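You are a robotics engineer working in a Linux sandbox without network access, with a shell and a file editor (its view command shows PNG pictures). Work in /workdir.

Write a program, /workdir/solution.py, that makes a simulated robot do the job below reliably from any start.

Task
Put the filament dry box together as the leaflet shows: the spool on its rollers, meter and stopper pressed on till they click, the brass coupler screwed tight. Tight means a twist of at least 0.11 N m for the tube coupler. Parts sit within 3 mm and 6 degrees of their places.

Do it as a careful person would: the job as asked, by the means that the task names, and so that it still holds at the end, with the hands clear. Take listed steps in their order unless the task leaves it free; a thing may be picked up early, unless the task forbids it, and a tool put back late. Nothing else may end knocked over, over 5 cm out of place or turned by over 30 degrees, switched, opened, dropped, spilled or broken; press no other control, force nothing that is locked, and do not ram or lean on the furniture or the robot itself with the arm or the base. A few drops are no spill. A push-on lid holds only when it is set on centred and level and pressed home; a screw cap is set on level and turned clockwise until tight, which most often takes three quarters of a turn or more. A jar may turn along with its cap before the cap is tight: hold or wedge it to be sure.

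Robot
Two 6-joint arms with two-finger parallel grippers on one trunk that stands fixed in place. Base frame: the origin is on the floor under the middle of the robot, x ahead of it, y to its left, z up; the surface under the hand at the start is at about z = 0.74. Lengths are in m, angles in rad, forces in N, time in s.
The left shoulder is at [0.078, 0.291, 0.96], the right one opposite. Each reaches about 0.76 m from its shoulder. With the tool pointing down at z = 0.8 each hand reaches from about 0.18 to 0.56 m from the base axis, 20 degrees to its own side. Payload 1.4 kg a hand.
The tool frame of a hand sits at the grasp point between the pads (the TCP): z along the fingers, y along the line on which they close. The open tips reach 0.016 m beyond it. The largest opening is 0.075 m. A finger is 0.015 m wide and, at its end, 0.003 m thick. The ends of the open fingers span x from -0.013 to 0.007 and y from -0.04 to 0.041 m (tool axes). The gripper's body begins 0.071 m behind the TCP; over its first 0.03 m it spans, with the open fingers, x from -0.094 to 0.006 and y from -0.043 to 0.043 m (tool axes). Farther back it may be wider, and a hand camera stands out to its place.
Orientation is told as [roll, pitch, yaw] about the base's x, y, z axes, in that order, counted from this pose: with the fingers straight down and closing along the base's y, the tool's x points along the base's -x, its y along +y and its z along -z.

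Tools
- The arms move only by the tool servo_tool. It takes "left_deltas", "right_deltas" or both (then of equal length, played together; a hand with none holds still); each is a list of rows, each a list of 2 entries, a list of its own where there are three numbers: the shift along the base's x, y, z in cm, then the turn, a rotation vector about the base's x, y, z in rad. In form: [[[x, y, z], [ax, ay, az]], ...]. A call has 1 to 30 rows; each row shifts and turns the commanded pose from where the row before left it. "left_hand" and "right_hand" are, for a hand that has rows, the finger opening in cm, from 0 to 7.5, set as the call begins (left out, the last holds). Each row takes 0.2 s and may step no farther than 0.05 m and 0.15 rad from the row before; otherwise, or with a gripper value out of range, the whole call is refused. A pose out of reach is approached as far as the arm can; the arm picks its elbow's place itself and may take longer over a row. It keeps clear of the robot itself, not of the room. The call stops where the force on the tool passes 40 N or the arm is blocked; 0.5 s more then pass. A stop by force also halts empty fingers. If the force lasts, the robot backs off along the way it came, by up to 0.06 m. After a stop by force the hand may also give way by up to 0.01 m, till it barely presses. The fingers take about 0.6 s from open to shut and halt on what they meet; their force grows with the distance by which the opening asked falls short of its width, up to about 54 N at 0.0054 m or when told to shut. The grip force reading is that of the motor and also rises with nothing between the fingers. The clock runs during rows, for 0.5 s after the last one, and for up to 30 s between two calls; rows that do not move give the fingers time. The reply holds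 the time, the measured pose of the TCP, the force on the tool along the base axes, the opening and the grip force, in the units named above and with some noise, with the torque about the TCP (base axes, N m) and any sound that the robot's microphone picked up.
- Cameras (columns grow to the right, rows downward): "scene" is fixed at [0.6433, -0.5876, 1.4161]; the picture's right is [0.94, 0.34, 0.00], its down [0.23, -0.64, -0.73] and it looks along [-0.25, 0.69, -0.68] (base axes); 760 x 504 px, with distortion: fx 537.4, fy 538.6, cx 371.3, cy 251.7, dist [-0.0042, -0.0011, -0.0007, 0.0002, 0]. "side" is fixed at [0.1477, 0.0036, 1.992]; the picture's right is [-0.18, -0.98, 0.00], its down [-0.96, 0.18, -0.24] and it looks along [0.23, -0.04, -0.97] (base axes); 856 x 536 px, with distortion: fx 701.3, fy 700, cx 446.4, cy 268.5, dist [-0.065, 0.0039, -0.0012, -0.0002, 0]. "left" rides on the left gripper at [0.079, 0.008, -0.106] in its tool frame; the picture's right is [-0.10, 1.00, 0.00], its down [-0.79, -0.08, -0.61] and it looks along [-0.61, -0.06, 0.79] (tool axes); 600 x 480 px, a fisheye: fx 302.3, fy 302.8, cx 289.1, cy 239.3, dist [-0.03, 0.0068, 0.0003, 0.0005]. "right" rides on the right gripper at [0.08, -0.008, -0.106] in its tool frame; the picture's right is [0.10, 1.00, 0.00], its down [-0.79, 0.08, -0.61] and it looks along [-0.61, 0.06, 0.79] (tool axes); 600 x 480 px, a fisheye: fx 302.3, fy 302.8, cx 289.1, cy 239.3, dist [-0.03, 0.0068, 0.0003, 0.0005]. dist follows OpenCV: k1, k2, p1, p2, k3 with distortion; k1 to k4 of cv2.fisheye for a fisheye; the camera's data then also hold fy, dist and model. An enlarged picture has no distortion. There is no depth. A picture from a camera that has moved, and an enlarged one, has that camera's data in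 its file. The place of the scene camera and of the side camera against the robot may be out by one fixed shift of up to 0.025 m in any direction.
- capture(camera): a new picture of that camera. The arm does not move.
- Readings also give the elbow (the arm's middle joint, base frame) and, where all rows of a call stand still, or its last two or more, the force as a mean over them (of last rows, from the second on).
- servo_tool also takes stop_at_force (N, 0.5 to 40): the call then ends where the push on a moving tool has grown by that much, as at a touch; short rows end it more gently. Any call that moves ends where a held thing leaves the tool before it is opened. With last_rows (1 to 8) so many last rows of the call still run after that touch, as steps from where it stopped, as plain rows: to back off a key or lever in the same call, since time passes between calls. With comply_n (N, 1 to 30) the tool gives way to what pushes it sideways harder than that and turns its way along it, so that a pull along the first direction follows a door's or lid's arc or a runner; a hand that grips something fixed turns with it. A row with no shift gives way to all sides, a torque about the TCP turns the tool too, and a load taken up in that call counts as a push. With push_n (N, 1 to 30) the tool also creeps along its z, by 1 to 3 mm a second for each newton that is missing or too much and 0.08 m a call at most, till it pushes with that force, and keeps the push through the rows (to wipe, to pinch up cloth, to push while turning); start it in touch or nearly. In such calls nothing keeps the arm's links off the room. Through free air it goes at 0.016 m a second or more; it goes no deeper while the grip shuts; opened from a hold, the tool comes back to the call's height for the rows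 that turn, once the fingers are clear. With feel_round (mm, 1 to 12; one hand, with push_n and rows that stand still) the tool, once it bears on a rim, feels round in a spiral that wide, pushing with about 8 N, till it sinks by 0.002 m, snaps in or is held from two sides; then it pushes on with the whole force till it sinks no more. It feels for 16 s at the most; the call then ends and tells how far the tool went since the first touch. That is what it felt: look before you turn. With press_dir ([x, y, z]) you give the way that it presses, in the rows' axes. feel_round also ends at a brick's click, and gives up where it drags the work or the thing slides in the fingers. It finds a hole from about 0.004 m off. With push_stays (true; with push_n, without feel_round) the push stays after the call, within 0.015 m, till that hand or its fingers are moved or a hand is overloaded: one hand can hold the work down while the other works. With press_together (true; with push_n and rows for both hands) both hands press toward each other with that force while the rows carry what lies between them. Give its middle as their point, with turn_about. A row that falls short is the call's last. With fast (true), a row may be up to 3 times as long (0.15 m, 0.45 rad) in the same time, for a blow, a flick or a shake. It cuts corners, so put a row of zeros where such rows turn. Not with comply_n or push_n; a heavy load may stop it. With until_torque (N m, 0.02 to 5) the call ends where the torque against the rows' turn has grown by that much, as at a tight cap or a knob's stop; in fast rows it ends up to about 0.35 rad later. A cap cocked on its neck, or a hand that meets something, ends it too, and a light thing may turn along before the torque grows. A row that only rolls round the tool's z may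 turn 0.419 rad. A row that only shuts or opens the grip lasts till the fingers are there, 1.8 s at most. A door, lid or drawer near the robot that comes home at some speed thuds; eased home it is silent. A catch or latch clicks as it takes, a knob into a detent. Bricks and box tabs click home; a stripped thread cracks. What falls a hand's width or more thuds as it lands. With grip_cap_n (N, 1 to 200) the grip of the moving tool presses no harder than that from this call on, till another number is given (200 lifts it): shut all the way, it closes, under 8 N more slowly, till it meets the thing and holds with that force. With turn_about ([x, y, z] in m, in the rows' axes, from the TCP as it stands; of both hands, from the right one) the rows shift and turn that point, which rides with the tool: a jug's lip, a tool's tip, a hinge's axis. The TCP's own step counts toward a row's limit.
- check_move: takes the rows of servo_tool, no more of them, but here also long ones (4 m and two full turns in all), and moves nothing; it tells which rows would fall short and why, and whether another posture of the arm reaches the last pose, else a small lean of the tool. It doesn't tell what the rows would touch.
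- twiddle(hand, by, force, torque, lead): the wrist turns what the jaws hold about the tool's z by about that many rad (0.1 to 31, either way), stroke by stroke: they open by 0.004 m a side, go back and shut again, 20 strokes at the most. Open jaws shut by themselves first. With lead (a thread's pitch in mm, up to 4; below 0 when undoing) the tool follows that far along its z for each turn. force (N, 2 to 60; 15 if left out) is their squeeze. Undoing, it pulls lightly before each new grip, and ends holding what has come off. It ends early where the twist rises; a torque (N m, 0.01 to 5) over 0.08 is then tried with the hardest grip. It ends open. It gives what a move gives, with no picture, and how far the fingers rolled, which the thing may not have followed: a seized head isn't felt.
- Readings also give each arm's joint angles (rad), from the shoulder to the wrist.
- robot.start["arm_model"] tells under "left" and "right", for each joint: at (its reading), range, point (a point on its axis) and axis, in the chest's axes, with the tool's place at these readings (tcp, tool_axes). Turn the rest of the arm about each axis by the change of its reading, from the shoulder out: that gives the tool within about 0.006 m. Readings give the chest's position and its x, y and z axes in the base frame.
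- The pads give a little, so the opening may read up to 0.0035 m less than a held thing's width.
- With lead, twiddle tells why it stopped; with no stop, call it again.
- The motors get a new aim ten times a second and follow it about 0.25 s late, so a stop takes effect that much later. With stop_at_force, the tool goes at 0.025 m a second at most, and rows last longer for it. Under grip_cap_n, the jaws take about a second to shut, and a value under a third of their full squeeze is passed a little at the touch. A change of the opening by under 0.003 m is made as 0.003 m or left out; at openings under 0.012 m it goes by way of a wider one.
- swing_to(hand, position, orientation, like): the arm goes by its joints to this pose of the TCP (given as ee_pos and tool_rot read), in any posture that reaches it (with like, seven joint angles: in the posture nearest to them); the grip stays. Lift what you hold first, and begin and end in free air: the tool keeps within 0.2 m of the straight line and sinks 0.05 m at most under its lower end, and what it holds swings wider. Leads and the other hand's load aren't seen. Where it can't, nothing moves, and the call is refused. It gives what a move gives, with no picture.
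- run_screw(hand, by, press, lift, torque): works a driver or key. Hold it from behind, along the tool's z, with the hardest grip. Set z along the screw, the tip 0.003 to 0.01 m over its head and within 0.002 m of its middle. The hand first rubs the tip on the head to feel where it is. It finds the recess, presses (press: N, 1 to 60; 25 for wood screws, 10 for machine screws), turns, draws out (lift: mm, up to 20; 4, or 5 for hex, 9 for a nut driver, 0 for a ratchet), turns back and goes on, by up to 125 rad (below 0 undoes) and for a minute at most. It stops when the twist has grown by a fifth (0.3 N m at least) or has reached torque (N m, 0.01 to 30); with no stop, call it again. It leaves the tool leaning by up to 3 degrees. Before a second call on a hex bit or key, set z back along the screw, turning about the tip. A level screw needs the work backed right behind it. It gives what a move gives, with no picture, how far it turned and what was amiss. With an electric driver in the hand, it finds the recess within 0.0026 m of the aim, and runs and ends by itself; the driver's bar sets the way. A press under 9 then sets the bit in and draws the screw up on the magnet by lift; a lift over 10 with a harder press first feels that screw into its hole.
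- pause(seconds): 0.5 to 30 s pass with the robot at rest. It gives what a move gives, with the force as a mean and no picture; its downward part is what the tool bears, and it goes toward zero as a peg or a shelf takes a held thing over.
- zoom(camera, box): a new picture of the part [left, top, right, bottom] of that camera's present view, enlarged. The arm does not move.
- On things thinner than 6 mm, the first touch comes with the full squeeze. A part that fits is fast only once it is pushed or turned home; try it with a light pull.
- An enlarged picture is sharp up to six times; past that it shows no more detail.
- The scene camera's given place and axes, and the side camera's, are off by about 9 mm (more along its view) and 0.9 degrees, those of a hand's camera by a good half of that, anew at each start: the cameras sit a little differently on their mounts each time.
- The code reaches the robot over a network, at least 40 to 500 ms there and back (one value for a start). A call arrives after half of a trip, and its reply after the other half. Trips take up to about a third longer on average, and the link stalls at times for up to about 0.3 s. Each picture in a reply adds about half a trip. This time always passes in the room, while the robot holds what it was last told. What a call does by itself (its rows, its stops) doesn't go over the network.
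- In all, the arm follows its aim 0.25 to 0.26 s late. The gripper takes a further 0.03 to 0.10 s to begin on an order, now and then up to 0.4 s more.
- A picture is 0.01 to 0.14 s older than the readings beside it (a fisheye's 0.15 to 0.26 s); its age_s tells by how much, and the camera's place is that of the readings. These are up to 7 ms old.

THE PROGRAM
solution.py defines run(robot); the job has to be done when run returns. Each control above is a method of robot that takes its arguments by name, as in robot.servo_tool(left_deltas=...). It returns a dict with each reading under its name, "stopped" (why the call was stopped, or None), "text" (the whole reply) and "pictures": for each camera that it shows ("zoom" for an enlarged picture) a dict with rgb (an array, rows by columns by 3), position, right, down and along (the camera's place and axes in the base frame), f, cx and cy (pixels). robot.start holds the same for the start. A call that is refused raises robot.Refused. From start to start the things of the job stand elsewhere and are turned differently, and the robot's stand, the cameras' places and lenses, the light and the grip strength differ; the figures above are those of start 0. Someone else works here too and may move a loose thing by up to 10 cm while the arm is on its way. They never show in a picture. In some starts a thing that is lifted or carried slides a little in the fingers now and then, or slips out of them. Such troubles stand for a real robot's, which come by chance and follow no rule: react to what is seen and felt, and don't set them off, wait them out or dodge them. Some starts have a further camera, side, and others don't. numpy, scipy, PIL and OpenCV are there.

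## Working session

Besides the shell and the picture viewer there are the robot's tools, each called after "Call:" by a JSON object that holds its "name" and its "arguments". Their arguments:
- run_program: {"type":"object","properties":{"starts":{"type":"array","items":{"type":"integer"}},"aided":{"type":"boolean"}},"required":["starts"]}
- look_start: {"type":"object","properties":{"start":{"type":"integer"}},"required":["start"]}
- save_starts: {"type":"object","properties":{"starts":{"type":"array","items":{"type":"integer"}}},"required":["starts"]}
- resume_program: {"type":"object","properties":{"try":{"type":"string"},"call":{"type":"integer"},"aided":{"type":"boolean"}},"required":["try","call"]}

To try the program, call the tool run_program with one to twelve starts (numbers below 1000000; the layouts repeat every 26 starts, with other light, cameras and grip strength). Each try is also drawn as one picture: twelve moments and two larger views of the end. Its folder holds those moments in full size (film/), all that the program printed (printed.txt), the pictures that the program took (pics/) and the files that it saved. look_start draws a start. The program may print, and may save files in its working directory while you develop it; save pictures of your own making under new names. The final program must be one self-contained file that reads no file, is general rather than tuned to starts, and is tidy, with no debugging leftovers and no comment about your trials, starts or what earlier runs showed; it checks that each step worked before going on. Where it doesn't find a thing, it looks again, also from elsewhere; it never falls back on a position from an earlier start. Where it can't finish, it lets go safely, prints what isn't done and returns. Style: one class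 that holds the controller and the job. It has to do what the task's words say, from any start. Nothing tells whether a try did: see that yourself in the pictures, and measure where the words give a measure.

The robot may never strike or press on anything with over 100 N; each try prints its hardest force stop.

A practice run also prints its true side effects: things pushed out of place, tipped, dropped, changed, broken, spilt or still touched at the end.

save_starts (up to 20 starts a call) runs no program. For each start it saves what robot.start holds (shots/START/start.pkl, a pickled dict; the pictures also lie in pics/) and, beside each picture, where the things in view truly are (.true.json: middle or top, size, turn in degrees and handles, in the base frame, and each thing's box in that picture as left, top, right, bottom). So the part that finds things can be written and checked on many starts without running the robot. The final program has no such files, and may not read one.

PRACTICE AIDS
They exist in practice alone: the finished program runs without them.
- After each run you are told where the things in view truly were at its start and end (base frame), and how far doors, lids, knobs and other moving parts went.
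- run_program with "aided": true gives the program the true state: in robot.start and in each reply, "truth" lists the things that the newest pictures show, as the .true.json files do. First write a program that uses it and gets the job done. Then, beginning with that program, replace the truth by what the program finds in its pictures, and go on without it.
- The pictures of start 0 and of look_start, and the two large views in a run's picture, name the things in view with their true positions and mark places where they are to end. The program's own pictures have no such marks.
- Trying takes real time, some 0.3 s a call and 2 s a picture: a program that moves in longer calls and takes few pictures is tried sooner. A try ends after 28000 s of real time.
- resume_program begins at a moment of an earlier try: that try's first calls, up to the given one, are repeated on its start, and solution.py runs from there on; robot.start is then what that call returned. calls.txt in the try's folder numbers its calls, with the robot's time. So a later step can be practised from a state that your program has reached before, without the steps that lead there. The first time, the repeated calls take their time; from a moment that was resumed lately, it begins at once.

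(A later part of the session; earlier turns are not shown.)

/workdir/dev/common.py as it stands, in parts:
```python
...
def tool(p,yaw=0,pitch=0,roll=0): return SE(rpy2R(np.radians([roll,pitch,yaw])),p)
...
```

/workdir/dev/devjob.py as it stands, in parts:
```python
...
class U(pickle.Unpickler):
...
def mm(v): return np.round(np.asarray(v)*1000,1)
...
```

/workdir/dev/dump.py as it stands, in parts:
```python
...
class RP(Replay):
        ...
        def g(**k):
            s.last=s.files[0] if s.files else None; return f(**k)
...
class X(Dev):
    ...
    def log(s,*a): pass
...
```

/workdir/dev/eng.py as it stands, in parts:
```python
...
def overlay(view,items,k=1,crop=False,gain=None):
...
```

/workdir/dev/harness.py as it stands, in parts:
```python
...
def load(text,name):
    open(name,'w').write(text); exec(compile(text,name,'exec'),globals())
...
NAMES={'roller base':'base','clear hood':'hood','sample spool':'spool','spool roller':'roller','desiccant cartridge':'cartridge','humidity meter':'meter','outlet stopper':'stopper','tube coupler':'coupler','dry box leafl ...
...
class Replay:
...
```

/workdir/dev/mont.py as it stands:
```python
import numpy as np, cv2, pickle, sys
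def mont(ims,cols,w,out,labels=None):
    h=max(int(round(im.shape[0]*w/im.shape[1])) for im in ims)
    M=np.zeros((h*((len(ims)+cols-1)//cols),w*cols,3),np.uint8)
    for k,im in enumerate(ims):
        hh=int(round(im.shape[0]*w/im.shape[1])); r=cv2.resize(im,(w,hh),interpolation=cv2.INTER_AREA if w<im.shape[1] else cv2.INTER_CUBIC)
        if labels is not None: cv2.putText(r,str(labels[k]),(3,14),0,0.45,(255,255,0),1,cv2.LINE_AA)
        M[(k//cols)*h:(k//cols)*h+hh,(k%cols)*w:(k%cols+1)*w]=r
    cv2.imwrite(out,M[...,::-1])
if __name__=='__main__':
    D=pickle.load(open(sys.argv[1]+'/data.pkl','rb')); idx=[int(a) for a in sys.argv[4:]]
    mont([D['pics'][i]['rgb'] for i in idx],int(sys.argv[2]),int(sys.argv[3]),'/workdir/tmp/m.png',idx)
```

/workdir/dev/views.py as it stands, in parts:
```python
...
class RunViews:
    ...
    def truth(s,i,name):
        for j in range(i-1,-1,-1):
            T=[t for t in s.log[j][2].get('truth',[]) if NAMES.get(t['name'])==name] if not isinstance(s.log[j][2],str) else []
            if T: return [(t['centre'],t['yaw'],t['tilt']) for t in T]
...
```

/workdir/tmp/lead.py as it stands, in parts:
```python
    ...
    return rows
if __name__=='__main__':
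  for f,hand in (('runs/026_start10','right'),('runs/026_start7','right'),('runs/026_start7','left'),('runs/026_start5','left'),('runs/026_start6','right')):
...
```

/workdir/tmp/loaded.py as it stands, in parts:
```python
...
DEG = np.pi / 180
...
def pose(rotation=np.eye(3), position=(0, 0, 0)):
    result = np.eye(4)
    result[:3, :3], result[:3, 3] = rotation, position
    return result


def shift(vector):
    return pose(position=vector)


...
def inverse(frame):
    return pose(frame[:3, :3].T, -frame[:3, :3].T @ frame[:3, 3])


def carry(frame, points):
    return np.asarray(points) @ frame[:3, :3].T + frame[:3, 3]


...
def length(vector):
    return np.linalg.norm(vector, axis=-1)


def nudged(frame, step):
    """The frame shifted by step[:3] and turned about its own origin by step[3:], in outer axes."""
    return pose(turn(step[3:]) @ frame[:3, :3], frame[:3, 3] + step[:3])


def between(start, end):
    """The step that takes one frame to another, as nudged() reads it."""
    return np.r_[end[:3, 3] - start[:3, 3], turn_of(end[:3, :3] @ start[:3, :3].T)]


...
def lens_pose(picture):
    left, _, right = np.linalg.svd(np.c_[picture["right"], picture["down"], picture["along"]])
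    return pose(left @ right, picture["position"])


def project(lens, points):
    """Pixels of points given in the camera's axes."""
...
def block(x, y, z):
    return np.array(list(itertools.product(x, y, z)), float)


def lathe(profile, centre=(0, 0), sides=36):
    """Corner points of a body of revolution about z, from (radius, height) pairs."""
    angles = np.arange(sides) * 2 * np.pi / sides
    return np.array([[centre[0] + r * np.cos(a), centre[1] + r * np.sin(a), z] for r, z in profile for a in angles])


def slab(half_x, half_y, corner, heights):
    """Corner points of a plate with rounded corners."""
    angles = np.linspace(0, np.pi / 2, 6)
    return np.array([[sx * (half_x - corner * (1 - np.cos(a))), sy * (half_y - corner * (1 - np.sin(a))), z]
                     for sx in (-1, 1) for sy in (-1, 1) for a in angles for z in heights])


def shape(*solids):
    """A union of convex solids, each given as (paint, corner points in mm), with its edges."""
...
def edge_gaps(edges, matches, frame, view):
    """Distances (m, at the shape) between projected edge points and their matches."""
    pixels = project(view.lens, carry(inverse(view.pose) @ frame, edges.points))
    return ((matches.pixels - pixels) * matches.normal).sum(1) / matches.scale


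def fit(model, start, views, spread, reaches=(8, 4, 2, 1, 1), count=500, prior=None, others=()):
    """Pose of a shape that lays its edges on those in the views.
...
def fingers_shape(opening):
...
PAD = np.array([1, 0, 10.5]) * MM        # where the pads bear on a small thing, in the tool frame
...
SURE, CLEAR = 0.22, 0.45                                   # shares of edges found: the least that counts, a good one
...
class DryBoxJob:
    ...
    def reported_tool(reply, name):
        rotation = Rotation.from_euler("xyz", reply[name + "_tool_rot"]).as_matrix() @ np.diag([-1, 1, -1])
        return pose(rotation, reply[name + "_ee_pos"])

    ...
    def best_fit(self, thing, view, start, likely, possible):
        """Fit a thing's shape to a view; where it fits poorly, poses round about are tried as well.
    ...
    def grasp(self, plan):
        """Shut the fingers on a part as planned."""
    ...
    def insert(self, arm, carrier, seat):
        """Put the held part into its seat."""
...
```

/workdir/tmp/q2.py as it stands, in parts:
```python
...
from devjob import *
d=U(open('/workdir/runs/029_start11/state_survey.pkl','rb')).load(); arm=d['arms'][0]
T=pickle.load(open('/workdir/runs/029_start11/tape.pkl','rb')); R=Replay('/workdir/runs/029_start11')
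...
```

View /workdir/tmp/m.png

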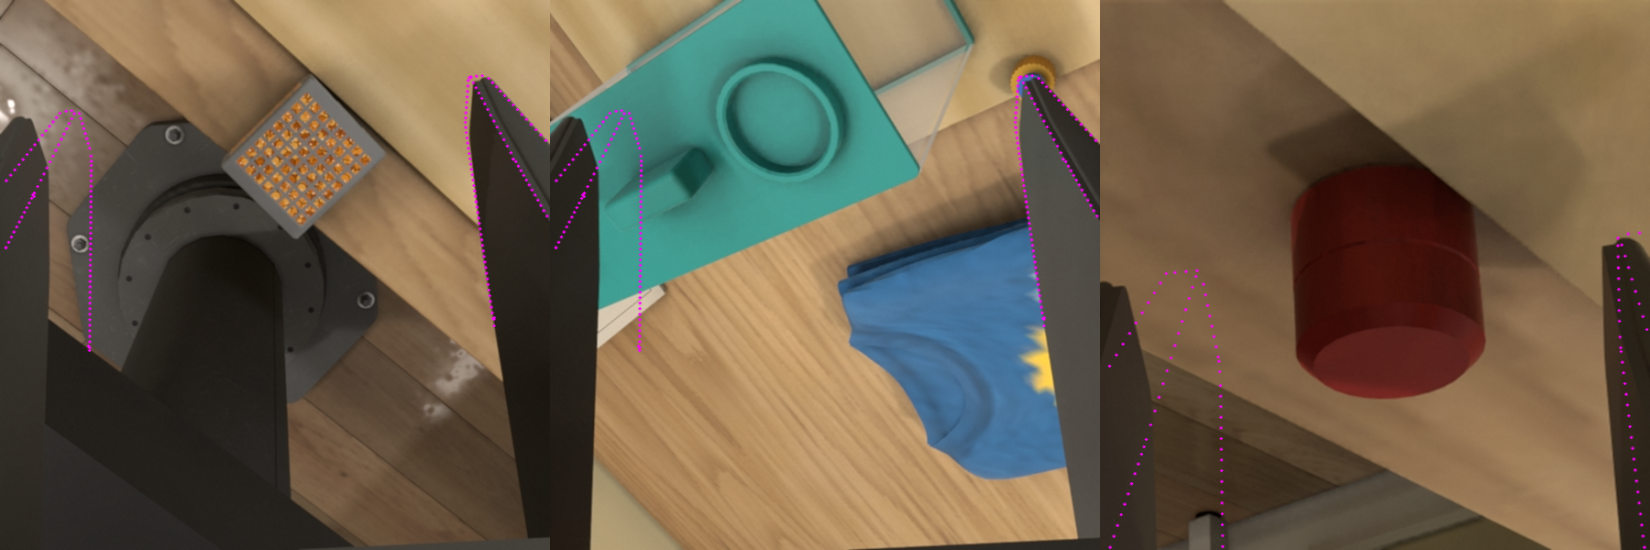

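```bash
cd /workdir; cat tmp/d1.txt tmp/d2.txt; ps aux | grep dump.py | head -3; cat > tmp/q3.py <<'E'
import sys; sys.path.insert(0,'/workdir/dev')
from devjob import *
seen=set()
for folder in sorted(glob.glob('/workdir/runs/0[12]*'))[::-1]:
    st=folder.split('start')[1]
    if st in seen or not os.path.exists(folder+'/tape.pkl') or not os.path.exists(folder+'/state_survey.pkl'): continue
    try: d=U(open(folder+'/state_survey.pkl','rb')).load(); R=Replay(folder)
    except Exception as e: continue
    seen.add(st); k=0; V={'left':[],'right':[]}
    for i,(n,kw,r) in enumerate(R.log[:60],1):
        if isinstance(r,dict) and r.get('pictures'):
            f=R.files[k]; k+=1
            if n=='zoom' and kw['box']==[190,160,390,360]:
                arm=d['arms'][kw['camera']=='right']; p=r['pictures']['zoom']
                V[kw['camera']].append(Record(rgb=cv2.imread(f)[...,::-1].copy(),lens={x:p[x] for x in('f','cx','cy')},pose=arm.reported_mount,cache={},blockers=[(PALM,np.eye(4))],tone=np.median(arm.tones,0).astype(np.float32)))
    for a,vs in V.items():
        if not vs: continue
        t0=time.process_time()
        G=[fit(fingers_shape(OPEN),shift(s),vs,[0.006]*6,(14,10,6,4,2,1,.7) if not s.any() else (8,5,3,2,1,.7),300,prior=np.eye(4)) for s in np.r_[[[0,0,0]],block(*[(-.007,.007)]*3)]]
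        b=max(G,key=lambda g:g.support); g=G[0]
        print(st,a,len(vs),mm(g.pose[:3,3]),f'{g.support:.2f}','|',mm(b.pose[:3,3]),f'{b.support:.2f}',sum(length(h.pose[:3,3]-b.pose[:3,3])<.0015 for h in G),f'{time.process_time()-t0:.1f}s',flush=True)
E
timeout 560 python3 tmp/q3.py
```

```text
agent     6268  0.0  0.0   4320  2676 ?        S    06:25   0:00 grep dump.py
24 left 2 [-6.8 -1.6  5.7] 0.65 | [-6.8 -1.6  5.7] 0.66 8 0.5s
24 right 2 [ 3.   0.7 -1.6] 0.77 | [ 3.   0.7 -1.6] 0.77 9 0.5s
20 left 2 [ 3.7  1.1 -4.1] 0.36 | [ 3.7  1.1 -4.2] 0.38 7 0.5s
20 right 2 [-1.3  3.4 -6.8] 0.64 | [-1.3  3.4 -6.9] 0.65 9 0.5s
19 left 2 [-5.2  0.4  4.1] 0.58 | [-5.2  0.4  4.1] 0.58 9 0.5s
19 right 2 [0.2 1.5 0.4] 0.62 | [0.2 1.5 0.4] 0.62 9 0.5s
18 left 2 [ 0.5  3.7 -3.9] 0.84 | [ 0.5  3.7 -3.9] 0.84 9 0.5s
18 right 2 [-2.2 -2.2  5.4] 0.50 | [-2.2 -2.1  5.1] 0.52 8 0.5s
17 left 2 [ 1.  -2.   5.7] 0.60 | [ 1.  -2.   5.8] 0.60 9 0.5s
17 right 2 [ 0.6 -0.3  1.9] 0.66 | [ 0.6 -0.3  1.9] 0.66 9 0.5s
15 left 2 [ 2.5 -0.8 -1.3] 0.70 | [ 2.5 -0.8 -1.3] 0.71 9 0.5s
15 right 2 [-4.7 -1.1  3.8] 0.66 | [-4.7 -1.1  3.9] 0.68 9 0.5s
11 left 2 [6.2 0.7 4.3] 0.28 | [ 13.1  -2.3 -10.1] 0.49 2 0.5s
11 right 2 [  0.2  -0.2 -10.7] 0.72 | [  0.2  -0.2 -10.7] 0.72 9 0.5s
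7 left 2 [ 1.9  2.9 -7.4] 0.47 | [ 1.9  2.9 -7.4] 0.47 9 0.5s
7 right 2 [ 8.3 -1.6 -2.7] 0.69 | [ 8.3 -1.6 -2.7] 0.70 7 0.5s
6 left 2 [11.  -0.6 -7.4] 0.74 | [11.  -0.6 -7.4] 0.76 3 0.5s
6 right 2 [0.6 0.6 4.2] 0.79 | [0.6 0.6 4.2] 0.79 9 0.5s
5 left 2 [-1.6 -3.1  0.3] 0.66 | [-1.6 -3.1  0.3] 0.66 9 0.5s
5 right 2 [4.5 4.5 4.4] 0.76 | [4.5 4.5 4.4] 0.76 7 0.5s
10 left 2 [-1.7 -1.1 -5. ] 0.59 | [-1.7 -1.1 -5. ] 0.59 8 0.5s
10 right 2 [-2.   6.5  1.9] 0.54 | [-1.9  6.5  1.8] 0.54 5 0.5s
12 left 2 [-2.9 -0.2  6.7] 0.77 | [-2.9 -0.2  6.7] 0.77 9 0.5s
12 right 2 [ 5.3 -5.  -9.7] 0.77 | [ 5.3 -5.  -9.7] 0.77 5 0.5sTraceback (most recent call last):
  File "/workdir/tmp/q3.py", line 12, in <module>
    f=R.files[k]; k+=1
      ~~~~~~~^^^
IndexError: list index out of range
```

```bash
cd /workdir; cat > tmp/q4.py <<'E'
import sys; sys.path.insert(0,'/workdir/dev')
from devjob import *
folder='/workdir/runs/029_start11'
d=U(open(folder+'/state_survey.pkl','rb')).load(); R=Replay(folder); k=0; vs=[]; arm=d['arms'][0]
for i,(n,kw,r) in enumerate(R.log[:60],1):
    if isinstance(r,dict) and r.get('pictures'):
        f=R.files[k]; k+=1
        if n=='zoom' and kw['box']==[190,160,390,360] and kw['camera']=='left':
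            p=r['pictures']['zoom']; print({a:b for a,b in p.items()}, mm(between(arm.reported_mount,inverse(DryBoxJob.reported_tool(R.log[i-2][2],'left'))@lens_pose(p))))
            vs.append(Record(rgb=cv2.imread(f)[...,::-1].copy(),lens={x:p[x] for x in('f','cx','cy')},pose=arm.reported_mount,cache={},blockers=[(PALM,np.eye(4))],tone=np.median(arm.tones,0).astype(np.float32)))
print(arm.lens,mm(arm.reported_mount[:3,3]),mm(d['arms'][1].reported_mount[:3,3]))
G=[fit(fingers_shape(OPEN),shift(arm.reported_mount[:3,:3]@s),vs,[0.02]*3+[.006]*3,(8,5,3,2,1,.7),300,prior=np.eye(4)) for s in block((-.008,0,.008),(-.008,0,.008),np.arange(-.04,.02,.01))]
for g in sorted(G,key=lambda g:-g.support)[:12]: print(mm(between(np.eye(4),g.pose)),mm(g.pose[:3,3]@arm.reported_mount[:3,:3]),f'{g.support:.2f} {g.seen:.2f}')
g=max(G,key=lambda g:g.support)
mont([overlay(v,[(fingers_shape(OPEN),g.pose)]) for v in vs],2,500,'/workdir/tmp/m.png')
E
python3 tmp/q4.py
```

```text
{'position': array([0.3, 0.2, 1.1]), 'right': array([ 0.6, -0.8,  0.1]), 'down': array([-0.8, -0.6,  0.3]), 'along': array([-0.2, -0.2, -1. ]), 'f': 816.9, 'cx': 296.9, 'cy': 233.6, 'age_s': 0.212} [-1.4 -0.5  0.1  2.  -0.5 -0.9]
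{'position': array([0.3, 0.2, 1.1]), 'right': array([-0.7,  0.6, -0.4]), 'down': array([0.3, 0.8, 0.5]), 'along': array([ 0.6,  0.3, -0.8]), 'f': 816.9, 'cx': 296.9, 'cy': 233.6, 'age_s': 0.204} [-0.3  0.6 -0.2  1.6  0.5 -1. ]
{'f': 302.3, 'fy': 302.8, 'cx': 289.1, 'cy': 239.3, 'dist': array([-0.,  0.,  0.,  0.]), 'model': 'fisheye'} [  80.4    7.9 -106.4] [  79.7   -8.3 -106.3]
[ 13.1  -2.3 -10.3  -2.2   3.4   2.8] [ -3.6  -3.9 -16. ] 0.52 0.35
[ 13.1  -2.3 -10.3  -2.2   3.5   2.8] [ -3.6  -3.9 -16. ] 0.52 0.35
[ 13.1  -2.3 -10.3  -1.8   3.5   2.8] [ -3.6  -3.9 -16. ] 0.52 0.35
[ 13.1  -2.3 -10.3  -2.2   3.5   2.8] [ -3.6  -3.9 -16. ] 0.52 0.35
[ 13.1  -2.3 -10.3  -2.2   3.5   2.8] [ -3.6  -3.9 -16. ] 0.52 0.35
[ 13.1  -2.3 -10.3  -2.2   3.5   2.8] [ -3.6  -3.9 -16. ] 0.52 0.35
[ 13.1  -2.3 -10.3  -2.2   3.5   2.8] [ -3.6  -3.9 -16. ] 0.52 0.35
[ 13.1  -2.3 -10.3  -2.2   3.5   2.8] [ -3.6  -3.9 -16. ] 0.52 0.35
[ 13.1  -2.3 -10.3  -2.2   3.3   3. ] [ -3.6  -3.9 -16. ] 0.51 0.35
[ 13.1  -2.3 -10.3  -2.2   3.5   2.8] [ -3.6  -3.9 -16. ] 0.51 0.35
[ 13.1  -2.3 -10.3  -2.2   3.4   2.8] [ -3.6  -3.9 -16. ] 0.51 0.35
[ 13.1  -2.3 -10.3  -2.2   3.4   2.8] [ -3.6  -3.9 -16. ] 0.51 0.35
```

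View /workdir/tmp/m.png

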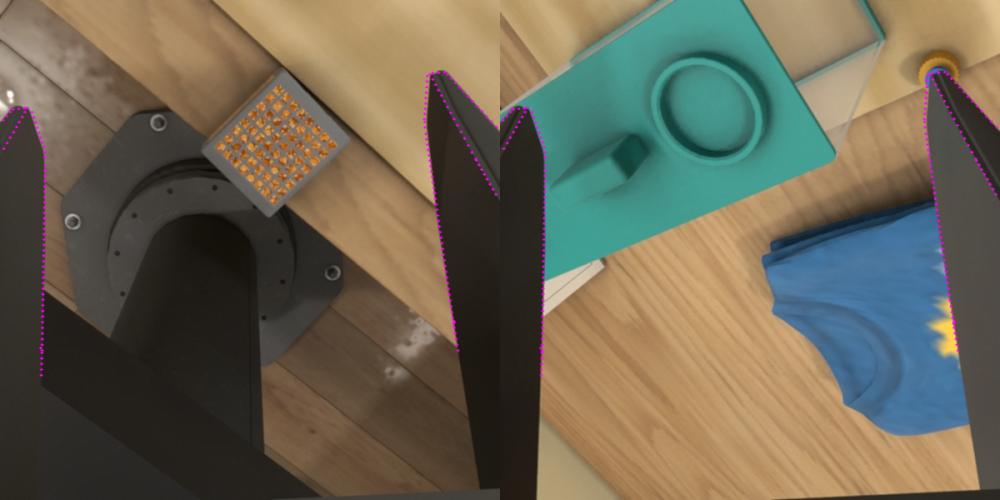

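```bash
cd /workdir; sleep 240; cat tmp/d1.txt tmp/d2.txt; python3 - <<'E'
import sys,glob,os,pickle; sys.path.insert(0,'dev'); from harness import *
R=Replay('/workdir/runs/029_start19'); k=0; ims=[]
for i,(n,kw,r) in enumerate(R.log,1):
    if isinstance(r,dict) and r.get('pictures'):
        f=R.files[k]; k+=1
        if i in (995,1000,1001,1002,1011): print(i); ims.append(cv2.convertScaleAbs(cv2.imread(f)[100:500,100:500,::-1],alpha=1.6))
mont(ims[:3],3,500,'/workdir/tmp/m.png')
E
```

```text
20 349 226 635
995
1000
1001
1011
```

View /workdir/tmp/m.png

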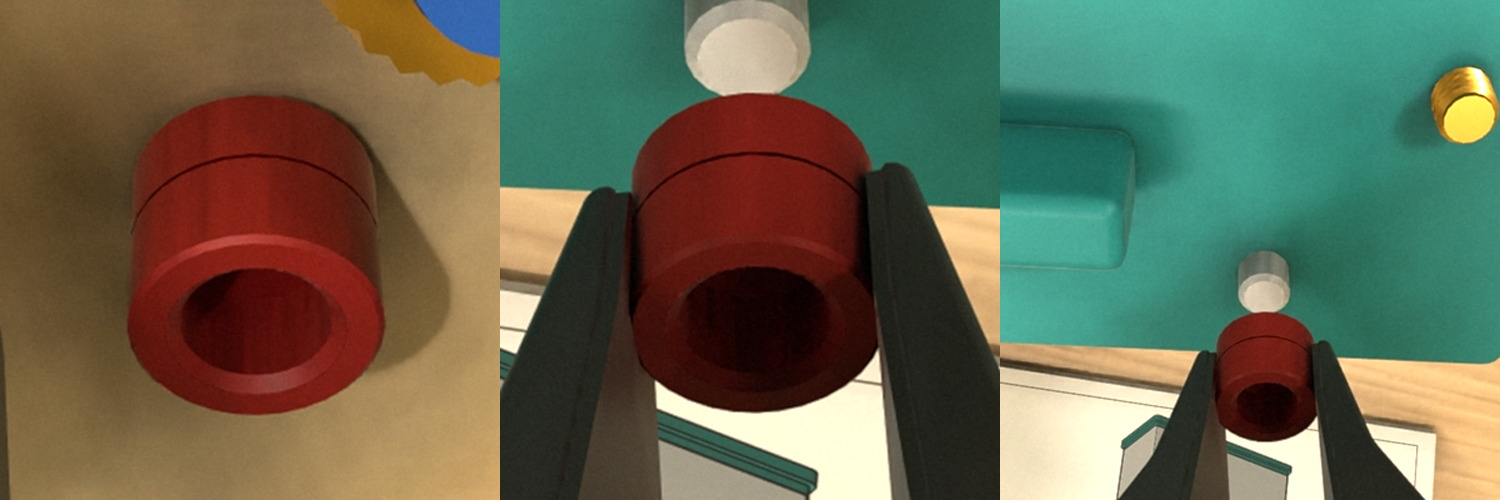

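```bash
cd /workdir; sleep 420; cat tmp/d1.txt tmp/d2.txt; cat > tmp/q5.py <<'E'
import pickle,sys,numpy as np
np.set_printoptions(suppress=True,precision=0,linewidth=200)
st,a,b=sys.argv[1],int(sys.argv[2]),int(sys.argv[3])
for d in pickle.load(open(f'/workdir/tmp/dump_029_{st}.pkl','rb'))['drives']:
    if a<=d['n']<=b: print(d['n'],d['by'][:12].ljust(12),'F' if d['fine'] else ' ','want',(d['goal']-d['j0'])*1e3,'err',(d['j1']-d['goal'])*1e3,'lag',(d['c1']-d['r1'])*1e3,'play',d['play'][1:3]*1e3,'q',(d['j1']*100)[1:4])
E
python3 tmp/q5.py 19 494 540
```

```text
19 652 411 1196
15 359 234 685
17 336 212 633
20 349 226 635
18 358 221 666
495 travel<grasp   want [-1856.   445.    -5.  -264.    76.   486.] err [  0.  43. -52.  38. -10.  -7.] lag [ -6. -23.  68. -52.  -8.  -6.] play [20. 16.] q [ 66. 159. 113.]
498 glide<grasp    want [   3.  -55.  147. -160.   -1.   16.] err [ -3.  52. -46.  35.   2.  -9.] lag [  9. -70.  64. -51.  -8.  21.] play [18. 18.] q [ 65. 169. 100.]
499 settle<settl F want [  3. -26.  11.   0.   0.   3.] err [ 1.  4. -7. -1.  0. -1.] lag [  8. -75.  71. -50.  -9.  22.] play [20. 20.] q [ 63. 169. 100.]
500 settle<settl F want [  0. -10.  13.  -5.  -3.   3.] err [ 2. -4. 10. -7. -0.  5.] lag [  6. -70.  61. -43.  -8.  18.] play [20. 20.] q [ 62. 172.  99.]
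501 glide<grasp  F want [  1.  17.  62. -99.   2.   4.] err [-2. 39.  4.  1. -0. -4.] lag [  8. -19.  57. -44.  16.  21.] play [20. 20.] q [ 67. 178.  89.]
503 settle<settl F want [  5. -43.   0.  -3.   0.   2.] err [ 2. 44. -2.  4. -0.  2.] lag [  6. -64.  59. -47.  16.  19.] play [20. 20.] q [ 67. 178.  89.]
504 settle<settl F want [  0. -43.   0.   0.  -4.   2.] err [ 1. -5.  0. -1. -0.  1.] lag [  5. -59.  59. -47. -15.  18.] play [20. 20.] q [ 63. 178.  89.]
505 settle<settl F want [ 0.  0.  7. -9.  0. -2.] err [ 0. -1. -5.  7. -1. -9.] lag [  5. -58.  64. -53. -14.  -4.] play [20. 20.] q [ 63. 178.  89.]
507 glide<back_o   want [  0. -59. -40.  98.   0.   0.] err [  1.  50. -51.  32.  -3.   1.] lag [  4. -71.  30. -12. -10.  -1.] play [20. 20.] q [ 62. 170. 101.]
509 travel<inser   want [ 312.  243. -481.  232.   27.   98.] err [ -5.  55. -83.  49.  -2. -11.] lag [ 11. -35.  63. -62. -12.  24.] play [22. 18.] q [ 91. 113. 129.]
512 glide<insert   want [  3. -47. 116. -95.   5.   9.] err [ -1.  44. -74.  46.  -2.  -9.] lag [  9. -67.  90. -61.  19.  24.] play [20. 16.] q [ 91. 117. 125.]
515 settle<settl F want [0. 0. 9. 0. 6. 6.] err [-1. -1.  1. -4. -4. -0.] lag [ 10. -66.  89. -57.  22.  25.] play [22. 18.] q [ 91. 118. 124.]
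516 settle<settl F want [0. 0. 4. 0. 5. 0.] err [ 0.  1. -1.  1.  3. -1.] lag [  9. -67.  91. -58.  19.  25.] play [22. 18.] q [ 91. 119. 124.]
517 settle<settl F want [  0.   0.   0.   0.   0. -11.] err [  0.  -1.   4.  -2.   1. -17.] lag [  9. -66.  87. -56.  18.  -1.] play [22. 18.] q [ 91. 119. 124.]
518 settle<settl F want [ 0.  0.  0. -3.  0.  4.] err [ 1.  1. -1.  4. -1. -4.] lag [  9. -67.  88. -61.  19.  21.] play [22. 18.] q [ 91. 119. 124.]
519 settle<settl F want [ 0.  0.  0. -4.  0.  4.] err [-0. -0.  8. -4. -0. -4.] lag [  9. -66.  80. -57.  20.  26.] play [22. 18.] q [ 91. 120. 123.]
522 settle<settl F want [ 0. -6.  0.  0. -6. 24.] err [ 1.  6. -1.  1.  1. -3.] lag [  8. -73.  81. -58. -15.  29.] play [22. 18.] q [ 91. 120. 123.]
523 settle<settl F want [ 0. -6.  0.  0. -3. 10.] err [ 0.  4.  2. -2. -0.  2.] lag [  8. -77.  79. -55. -15.  27.] play [22. 18.] q [ 91. 120. 123.]
526 settle<settl F want [ 0. -7.  0.  0.  0. -3.] err [  0.   5.   2.   0.  -2. -18.] lag [  8. -82.  77. -55. -13.  -0.] play [22. 18.] q [ 91. 120. 123.]
527 settle<settl F want [ 0. -6.  0. -2.  0. 20.] err [  0.   3.   0.  -1.  -2. -10.] lag [  8. -85.  77. -54. -10.  27.] play [22. 18.] q [ 90. 120. 123.]
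528 settle<settl F want [ 2. -3.  0.  0.  0.  3.] err [-2.  3.  1. -1.  0. -1.] lag [ 10. -87.  76. -53. -11.  28.] play [22. 18.] q [ 90. 120. 123.]
529 settle<settl F want [ 2. -3.  0.  0.  0.  3.] err [-1. -3.  0. -2. -0. -0.] lag [ 11. -84.  76. -51. -11.  28.] play [22. 18.] q [ 90. 120. 123.]
530 settle<settl F want [0. 0. 4. 0. 0. 9.] err [-1. -1. -1. -3.  1. -0.] lag [ 11. -84.  76. -47. -12.  28.] play [22. 18.] q [ 90. 120. 122.]
533 settle<settl F want [0. 0. 4. 0. 0. 5.] err [ 0. -1. -2. -1.  0. -3.] lag [ 11. -82.  78. -46. -12.  31.] play [22. 18.] q [ 90. 121. 122.]
536 dip<dip      F want [ 0. 17.  0.  0.  0.  0.] err [ 1. 33. -0.  8.  3.  6.] lag [ 10. -12.  79. -54. -15.  25.] play [22. 18.] q [ 95. 120. 123.]
537 glide<lower  F want [  -2.  -41.   80. -107.    0.   -9.] err [-11.  13. -29.  56.  26. -11.] lag [  -0.  -37.  107. -110.   -5.   -7.] play [22. 18.] q [ 92. 126. 118.]
540 glide<insert   want [ 20. -98.  46. -28. -55.  38.] err [ -4.  52. -49.  31.   4.  -8.] lag [ 12. -76.  67. -49. -18.  25.] play [22. 18.] q [ 87. 125. 118.]
```

```bash
cd /workdir; cat > tmp/q6.py <<'E'
import pickle,sys,numpy as np
np.set_printoptions(suppress=True,precision=0,linewidth=200)
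for st in sys.argv[1:]:
    D=pickle.load(open(f'/workdir/tmp/dump_029_{st}.pkl','rb'))['drives']
    for arm in('left','right'):
        o=[]
        for d in D:
            if d['arm']==arm and d['free'] and not d['fine']:
                e=np.abs(d['j1']-d['goal']).max()*1e3; o.append(f"{d['n']}:{e:.0f}" if e>22 else '.')
        print(st,arm,''.join(x if x=='.' else f' {x} ' for x in o)[:420])
E
python3 tmp/q6.py 19 15 17 20 18; grep -n '!!' runs/029_start19/log.txt | head -12 | cut -c1-260
```

```text
19 left ......... 495:52  498:52  507:51  509:83  512:74  540:52 ....................................... 784:23 ................ 930:45 ......... 977:48  979:63 ................................................
19 right ................... 69:562 ....................................... 226:26 ................... 394:24  397:25 ..... 476:23 . 483:22 ............. 879:26 ....
15 left ..................... 302:23 ............. 396:27 ..............................
15 right ........................................................ 657:28 . 665:42  668:38  670:34  672:36  674:29  677:41 .
17 left ...............
17 right .................... 112:25 ................ 252:24 ... 267:23  287:25 . 294:33 . 304:51  306:26  309:23 ... 334:27 .. 345:27  347:31 . 359:28 .. 372:30 .. 384:24 ...... 407:25 . 424:33 .. 435:27 . 439:47 ... 447:28 .. 460:35 . 470:23 ........ 541:29  544:24  562:33  564:38  567:26 . 588:23  591:33 ...
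20 left .............
20 right ........................................................................................................
18 left .......................... 290:49 ...................................... 554:24 ................
18 right ...............................
20:[46 133s]   !! ['stopped in row 8 (right hand): the held thing left the tool.']
31:[70 177s]   !! ['stopped in row 9 (right hand): the held thing left the tool.']
87:[149 301s]   !! ['stopped in row 8 (right hand): the held thing left the tool.']
97:[173 347s]   !! ['stopped in row 8 (right hand): the held thing left the tool.']
491:[808 1239s]   !! ['left hand out of reach, approached as far as the arm can: row 1 (row 1: joint 4 at its end (1 is at the shoulder); short by 0.003 m and 0.017 rad)']
622:[980 1538s]   !! ['stopped in row 15 (left hand): the held thing left the tool.']
792:[1195 1846s]   !! ['heard: thud']
```

```bash
cd /workdir; sleep 120; cat tmp/d1.txt tmp/d2.txt | paste -sd' '; cat > dev/fits.py <<'E'
"""recorded fits: episodes of a held part, with truth"""
import sys; sys.path.insert(0,'/workdir/dev')
from devjob import *
def load_fits(tag):
    return [Record(**f) for f in pickle.load(open(f'/workdir/tmp/dump_{tag}.pkl','rb'))['fits']]
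def view_of(f):
    return Record(rgb=cv2.imread(f.file)[...,::-1].copy(),lens=f.lens,pose=f.pose,tone=f.tone,cache={},blockers=[(fingers_shape(round(f.opening,3)),f.tool),(PALM,f.tool)])
def kind_of(n): return KINDS[n.split()[0]]
def others_of(f): return [(kind_of(n).shape,p) for n,p in f.poses.items() if n!=f.name]
def truth_of(f,frame):
    k=kind_of(f.name)
    if not any(NAMES.get(x)==k.name for x in f.fresh): return None
    return min(f.truth[k.name],key=lambda t:length(np.array(t['centre'])-carry(frame,k.shape.centre)))
def tilt_of(name,frame):
    c=frame[2,2]; n=name.split()[0]
    if n in('roller','spool'): return np.arcsin(abs(c))/DEG
    return np.arccos(np.clip(abs(c) if n=='cartridge' else c,-1,1))/DEG
def episodes(F):
    out=[]; cur=None
    for f in F:
        if f.by=='check_hold':
            if cur is None or cur[0].name!=f.name: cur=[]; out.append(cur)
            cur.append(f)
        elif f.held is None: cur=None
    return out
E
cat > tmp/h1.py <<'E'
import sys; sys.path.insert(0,'/workdir/dev')
from fits import *
for tag in sys.argv[1:]:
    for ep in episodes(load_fits(tag)):
        s=[]
        for f in ep[:14]:
            t=truth_of(f,f.found); s.append(f"{tilt_of(f.name,f.found):.0f}/{t['tilt'] if t else '-'}")
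        print(tag,ep[0].n,ep[0].name[:4],f"start {tilt_of(ep[0].name,ep[0].start):.0f} sup {np.mean([f.support for f in ep]):.2f}",' '.join(s))
E
python3 tmp/h1.py 029_15 029_17 029_18 029_19 029_20 | grep -v -E "roll|hood|spoo"
```

```text
19 652 411 1196 15 359 234 685 17 336 212 633 11 273 144 547 20 349 226 635 18 358 221 666 24 487 216 940
029_15 134 cart start 0 sup 0.41 1/1 0/2 0/2 1/1 2/1 2/1 1/2
029_15 180 cart start 1 sup 0.35 1/1 1/1 4/0 2/3 1/4 2/4 3/5 5/4 1/0
029_15 360 stop start 1 sup 0.47 1/1 1/2 1/1 1/1 1/1 1/1
029_15 410 mete start 10 sup 0.48 10/10 1/2 2/2 2/2 4/2
029_15 460 coup start 21 sup 0.60 21/21 7/0 1/6 0/7 0/7 1/7 0/6 0/6 2/7 1/5 0/6 0/5 2/0
029_17 126 cart start 1 sup 0.30 2/1 2/1 1/3 1/3 1/3 4/4 1/2 5/0
029_17 183 cart start 9 sup 0.47 17/9 4/8 2/4 3/3 1/4 2/3 1/3 6/6 1/1 1/0 2/1 1/1
029_17 347 stop start 1 sup 0.43 1/0 1/1 0/0 7/0
029_17 386 mete start 15 sup 0.59 16/16 0/1
029_17 407 mete start 1 sup 0.62 1/1 2/2 2/2 2/2 1/1
029_17 472 coup start 2 sup 0.49 2/1 1/1 2/2 2/2 1/0
029_18 121 cart start 2 sup 0.40 2/1 1/2 1/1 1/1 1/1 1/1
029_18 159 cart start 0 sup 0.40 0/0 1/1 1/0 1/0 2/1 2/1 2/2 2/2 2/0
029_18 335 stop start 2 sup 0.47 1/0 1/1 0/1 1/1 1/1 0/0
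029_18 395 mete start 0 sup 0.52 1/0 0/1 1/1 1/1 2/2
029_18 436 coup start 1 sup 0.47 0/0 3/3 1/0 1/1 1/1 1/1 1/0
029_19 197 cart start 2 sup 0.47 2/2 1/1 0/1 1/0 1/0 1/0
029_19 237 cart start 2 sup 0.27 3/1 8/3 2/11 1/12 2/13 3/16 4/15 5/15 5/13 4/11 2/9 3/9 0/6 1/7
029_19 394 cart start 1 sup 0.27 1/0 3/1 6/3 4/8 1/12 2/12 2/11 2/9 2/9 1/9 1/8 2/8 2/8 1/7
029_19 509 cart start 1 sup 0.42 1/2 2/3 1/2 2/3 2/3 1/2 1/2 6/1 8/4 2/2 1/2
029_19 571 cart start 1 sup 0.40 1/0 1/2 1/2 0/2 1/2 0/2 0/2 1/2 1/2 0/1 1/2 1/2 0/1 1/2
029_19 687 cart start 1 sup 0.22 1/1 3/2 2/3 1/3 13/2 5/10 3/12 3/12 1/14 1/14 2/14 1/14 1/13 2/13
029_19 784 cart start 1 sup 0.42 1/1 1/1 25/1 2/18 2/18 16/18 4/4
029_19 831 cart start 1 sup 0.39 1/1 3/2 3/1 1/2 1/2 1/2 2/1
029_19 979 stop start 95 sup 0.25 91/11
029_19 998 stop start 0 sup 0.52 0/179 0/180 1/179 1/179 1/179 1/179 2/178 1/179 1/179 1/179 1/179 1/179 1/178 1/179
029_19 1083 stop start 3 sup 0.52 2/179 3/177 1/179 1/178 1/178 1/178 1/179 1/178 0/179 1/179 1/178 0/179 1/178 1/178
029_19 1171 stop start 3 sup 0.52 22/180 2/157 2/157 11/175 8/171
029_20 122 cart start 1 sup 0.42 1/1 1/1 1/1 0/1 0/0 0/1
029_20 163 cart start 2 sup 0.39 2/1 2/2
029_20 182 cart start 1 sup 0.36 2/0 0/1 0/2 0/1 1/1 1/2
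029_20 318 stop start 97 sup 0.41 95/89 2/177 0/177 1/176 2/176 10/176 10/177 9/170 3/166 2/164 1/163 1/162 3/160 5/158
029_20 494 stop start 2 sup 0.46 2/177 1/180 1/179 1/179 0/179 1/179 2/180 1/178 2/180 2/180 0/179 1/180 2/179 0/179
029_20 578 stop start 3 sup 0.52 22/178 4/159 3/158 1/156 4/168 4/169 2/166 2/164 13/139
```

```bash
cd /workdir; cat > tmp/h2.py <<'E'
import sys; sys.path.insert(0,'/workdir/dev')
from fits import *
import harness
def show(f,frame,k=1.4):
    v=view_of(f); m=kind_of(f.name).shape
    g=harness._fit if hasattr(harness,'_fit') else fit
    r=fit(m,frame,[v],[1e-5]*6,(.5,),800,others=others_of(f))
    im=np.clip(v.rgb.astype(np.float32)*200/np.exp(v.tone[1]),0,255).astype(np.uint8); im=cv2.resize(im,None,fx=k,fy=k,interpolation=cv2.INTER_CUBIC)
    e,mt,_,sg=r.found[0]; gaps=edge_gaps(e,mt,r.pose,v); px=project(v.lens,carry(inverse(v.pose)@frame,e.points))
    for p,h in zip(px,mt.score*(np.abs(gaps)<.0005)):
        cv2.circle(im,tuple(int(16*((c+.5)*k-.5)) for c in p),16,(int(255*(1-h)),int(255*h),255 if h<.3 else 0),-1,cv2.LINE_AA,4)
    return im
if __name__=='__main__':
    F={f.n:f for f in load_fits('029_19')}
    mont([show(F[237],F[237].start),show(F[784],F[784].found)],2,840,'/workdir/tmp/m.png')
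E
python3 tmp/h2.py
```

```text
(no output)
```

View /workdir/tmp/m.png

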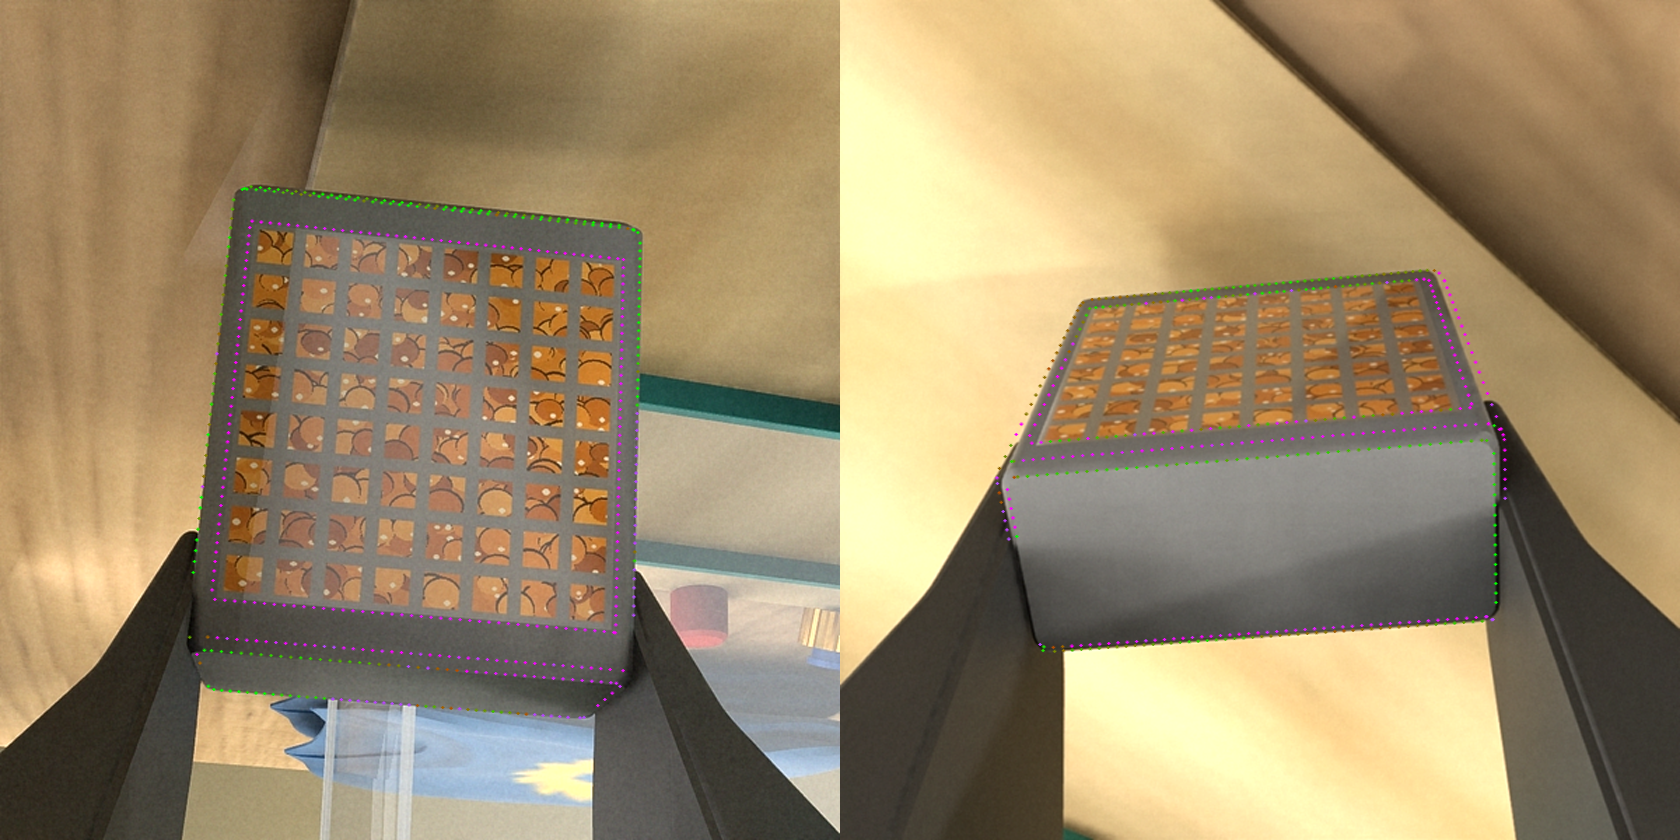

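```bash
cd /workdir; cat > tmp/h3.py <<'E'
import sys; sys.path.insert(0,'/workdir/dev')
from fits import *
name=sys.argv[1]
def rounded(hx,hy,hz,r):
    return np.r_[slab(hx,hy,r,(-hz+r*.6,hz-r*.6)),slab(hx-r*.6,hy-r*.6,r*.5,(-hz,hz))]
M={'cartridge':(dict(r=2,wy=21.4,wz=22.4,sx=7.5,sz=22.4),lambda p:shape(("grey",rounded(11,25,29,p['r'])),("granule",block((-11.05,11.05),(-p['wy'],p['wy']),(-p['wz'],p['wz']))),("granule",block((-p['sx'],p['sx']),(-25.05,25.05),(-p['sz'],p['sz']))))),
 'stopper':(dict(h=7.7,c=1.5,cz=1.5,b=.4),lambda p:shape(("red",lathe([(8.5-p['b'],-p['h']),(8.5,-p['h']+p['b']),(8.5,p['h']-p['cz']),(8.5-p['c'],p['h'])])))),
 'coupler':(dict(r=10.7,top=3,r1=6,r2=7,z2=7,z3=9),lambda p:shape(("brass",lathe([(p['r'],-9),(p['r'],p['top'])])),("blue",lathe([(p['r1'],p['top']),(p['r1'],p['z2']+.5)])),("blue",lathe([(p['r2'],p['z2']),(p['r2'],p['z3'])])),("any",lathe([(2,8),(2,p['z3']+.02)],sides=24)))),
 'meter':(dict(c=1,cz=1,dx=15,dy=8.6,b=-8),lambda p:shape(("black",lathe([(20.5,p['b']),(20.5,8-p['cz']),(20.5-p['c'],8)])),("display",block((-p['dx'],p['dx']),(-p['dy'],p['dy']),(0,8.05))))),
}
P,make=M[name]; S=[]
for tag in '15 17 18 19 20 24 11'.split():
    F=[f for f in load_fits('029_'+tag) if f.name.startswith(name) and f.by=='refit' and f.support>.3 and f.seen>.3 and length(f.found[:3,3]-f.pose[:3,3])<.2]
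    F=[f for f in F if (t:=truth_of(f,f.found)) and abs(t['tilt']-tilt_of(f.name,f.found))<4]
    S+=F[::len(F)//5+1]
print(len(S),'views'); V=[view_of(f) for f in S]
def ev(m):
    R=[fit(m,f.found,[v],[.002]*3+[.03]*3,(1.5,.7,.5),400,others=others_of(f)) for f,v in zip(S,V)]
    out=[]
    for r,v in zip(R,V):
        e,mt,_,_=r.found[0]; g=edge_gaps(e,mt,r.pose,v); out.append((mt.score*np.exp(-.5*(g/.00025)**2)).mean())
    return np.mean(out),np.mean([r.support for r in R])
print('old',ev(SHAPES[name])); best=ev(make(P)); print('new',best,flush=True)
for step in(.5,.25):
    for k in P:
        for s in(step,-step):
            ok=False
            while P[k]+s>.05 or P[k]<0:
                Q={**P,k:P[k]+s}; e=ev(make(Q))
                if e[0]<=best[0]+.001: break
                P,best,ok=Q,e,True
            if ok: break
print(name,P,best)
E
(python3 tmp/h3.py cartridge; python3 tmp/h3.py meter) > tmp/d1.txt 2>&1 & (python3 tmp/h3.py stopper; python3 tmp/h3.py coupler) > tmp/d2.txt 2>&1; wait; cat tmp/d1.txt tmp/d2.txt
```

```text
26 views
old (np.float64(0.37568267330020755), np.float32(0.41536885))
new (np.float64(0.394300468611231), np.float32(0.44509915))
cartridge {'r': 0.25, 'wy': 21.4, 'wz': 21.9, 'sx': 7.25, 'sz': 21.9} (np.float64(0.5190158807886236), np.float32(0.5655881))
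14 views
old (np.float64(0.6129631287495474), np.float32(0.61899215))
new (np.float64(0.6129631287495474), np.float32(0.61899215))
meter {'c': 0.5, 'cz': 1, 'dx': 15.25, 'dy': 8.85, 'b': -8.5} (np.float64(0.6352267758501355), np.float32(0.7027097))
18 views
old (np.float64(0.6615466562571884), np.float32(0.6397945))
new (np.float64(0.6515939078076692), np.float32(0.6485501))
stopper {'h': 7.7, 'c': 1.5, 'cz': 1.5, 'b': 0.15000000000000002} (np.float64(0.6598514465466695), np.float32(0.6504543))
17 views
old (np.float64(0.6380153780909957), np.float32(0.6646082))
new (np.float64(0.6380153780909957), np.float32(0.6646082))
coupler {'r': 10.7, 'top': 3, 'r1': 6, 'r2': 7, 'z2': 7, 'z3': 9} (np.float64(0.6380153780909957), np.float32(0.6646082))
```

```bash
cd /workdir; cat > dev/holdtest.py <<'E'
from fits import *
import harness
harness.fit=fit
def cases(name,per=3):
    out=[]
    for tag in '15 17 18 19 20 24 11'.split():
        for ep in episodes(load_fits('029_'+tag)):
            if not ep[0].name.startswith(name): continue
            ref=inverse(ep[0].tool)@ep[0].start; good=[]
            for f in ep:
                t=truth_of(f,f.found)
                if t and abs(t['tilt']-tilt_of(f.name,f.tool@ref))<3.5: f.ref=ref; f.tag=tag; f.true_tilt=t['tilt']; good.append(f)
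            out+=good[::len(good)//per+1]+[f for f in good if length(between(f.start,f.found)[3:])>.09]
    return out
def motions_of(f,grasp):
    lever=np.eye(6); lever[:3,3:]=np.cross(np.eye(3),grasp[:3,3]-PAD).T
    return (np.kron(np.eye(2),f.tool[:3,:3])@lever)[:,[0,2,1,3,4,5]]
def test(name,method,C=None,seed=0):
    rng=np.random.default_rng(seed); E=[[],[]]; t0=time.process_time()
    for f in C or cases(name):
        v=view_of(f); truth=f.tool@f.ref; m=motions_of(f,f.ref)
        for k in(0,1):
            start=nudged(truth,m@(rng.normal(size=6)*[.003,.003,0,0,.1,0]*k))
            r=method(f,v,start,m); d=between(truth,r); a=length(d[3:])
            if name!='cartridge' and name!='meter' and name!='hood': a=np.arccos(np.clip(truth[:3,2]@r[:3,2],-1,1))
            E[k].append((length(d[:3])*1e3,a/DEG,f.tag+'/'+str(f.n)))
    for k in(0,1):
        e=np.array([x[:2] for x in E[k]]); print(f'  {name} {["still","slid "][k]} n={len(e)} mm',np.percentile(e[:,0],[50,80,95,100]),'deg',np.percentile(e[:,1],[50,80,95,100]),'bad',int(((e[:,0]>2.5)|(e[:,1]>5)).sum()),[x[2] for x in E[k] if x[0]>2.5 or x[1]>5][:5] if k==0 else f'{time.process_time()-t0:.0f}s',flush=True)
class J(DryBoxJob):
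    def __init__(s,f): s.random=np.random.default_rng(0); s.f=f
    def others(s,t): return others_of(s.f)
def current(model=None):
    def method(f,v,start,m):
        k=kind_of(f.name); th=Record(kind=Record(**{**vars(k),'shape':model or k.shape}))
        r=J(f).best_fit(th,v,start,m*[0.002,0.002,0.0005,0.02,0.1,0.03],m*[0.003,0.003,0.0005,0.02,0.2,0.03])
        return r.pose if r.support>=SURE else start
    return method
E
cat > tmp/h4.py <<'E'
import sys; sys.path.insert(0,'/workdir/dev')
from holdtest import *
W=[("granule",block((-11.05,11.05),(-21.4,21.4),(-22.1,22.1))),("granule",block((-7.25,7.25),(-25.05,25.05),(-22.1,22.1)))]
def smooth(r):
    a=np.linspace(0,np.pi/2,6)
    return np.concatenate([slab(11-r*(1-np.cos(t)),25-r*(1-np.cos(t)),r*np.cos(t)+.01,(s*(29-r+r*np.sin(t)),)) for t in a for s in(-1,1)])
Ms={'old':None,'box':shape(("grey",block((-11,11),(-25,25),(-29,29))),*W),'box-':shape(("grey",block((-10.8,10.8),(-24.8,24.8),(-28.8,28.8))),*W),'chamf':shape(("grey", np.r_[slab(11, 25, 2, (-27.8, 27.8)), slab(9.8, 23.8, 1, (-29, 29))]),*W),'smooth':shape(("grey",smooth(1.5)),*W)}
C=cases('cartridge')
for k in sys.argv[1:]: print(k); test('cartridge',current(Ms[k]),C)
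E
python3 tmp/h4.py old box chamf > tmp/d1.txt 2>&1 & python3 tmp/h4.py box- smooth > tmp/d2.txt 2>&1; wait; cat tmp/d1.txt tmp/d2.txt
```

```text
old
  cartridge still n=66 mm [ 0.8  2.   4.3 12.5] deg [ 0.8  2.8  6.1 25.6] bad 13 ['15/222', '17/209', '19/197', '19/209', '19/542']
  cartridge slid  n=66 mm [ 1.2  3.8  7.8 12.3] deg [ 2.4  6.  10.4 41.4] bad 29 82s
box
  cartridge still n=66 mm [ 2.3  5.1  6.6 14.5] deg [1.1 1.9 5.6 9.3] bad 27 ['15/222', '17/136', '17/152', '17/183', '17/209']
  cartridge slid  n=66 mm [ 2.5  5.6  8.1 11.8] deg [ 2.   5.2 10.6 30.1] bad 38 48s
chamf
  cartridge still n=66 mm [ 0.8  1.7  4.5 12.8] deg [ 0.9  2.8  6.1 26.9] bad 8 ['17/209', '19/197', '19/209', '19/705', '19/789']
  cartridge slid  n=66 mm [ 1.5  3.7  6.8 12.9] deg [ 1.4  5.7  9.3 35.5] bad 24 64s
box-
  cartridge still n=66 mm [ 1.2  4.   5.3 11.3] deg [ 1.2  2.4  5.5 16.8] bad 21 ['17/183', '17/209', '17/234', '17/183', '19/197']
  cartridge slid  n=66 mm [ 2.   4.6  6.5 12.9] deg [ 1.7  5.   8.6 14.7] bad 35 42s
smooth
  cartridge still n=66 mm [ 1.1  2.9  6.  13.2] deg [ 1.   1.7  6.7 13. ] bad 18 ['17/183', '17/209', '17/234', '17/183', '19/197']
  cartridge slid  n=66 mm [ 1.9  3.4  6.6 12.8] deg [ 1.4  5.1  8.8 14.9] bad 28 51s
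```

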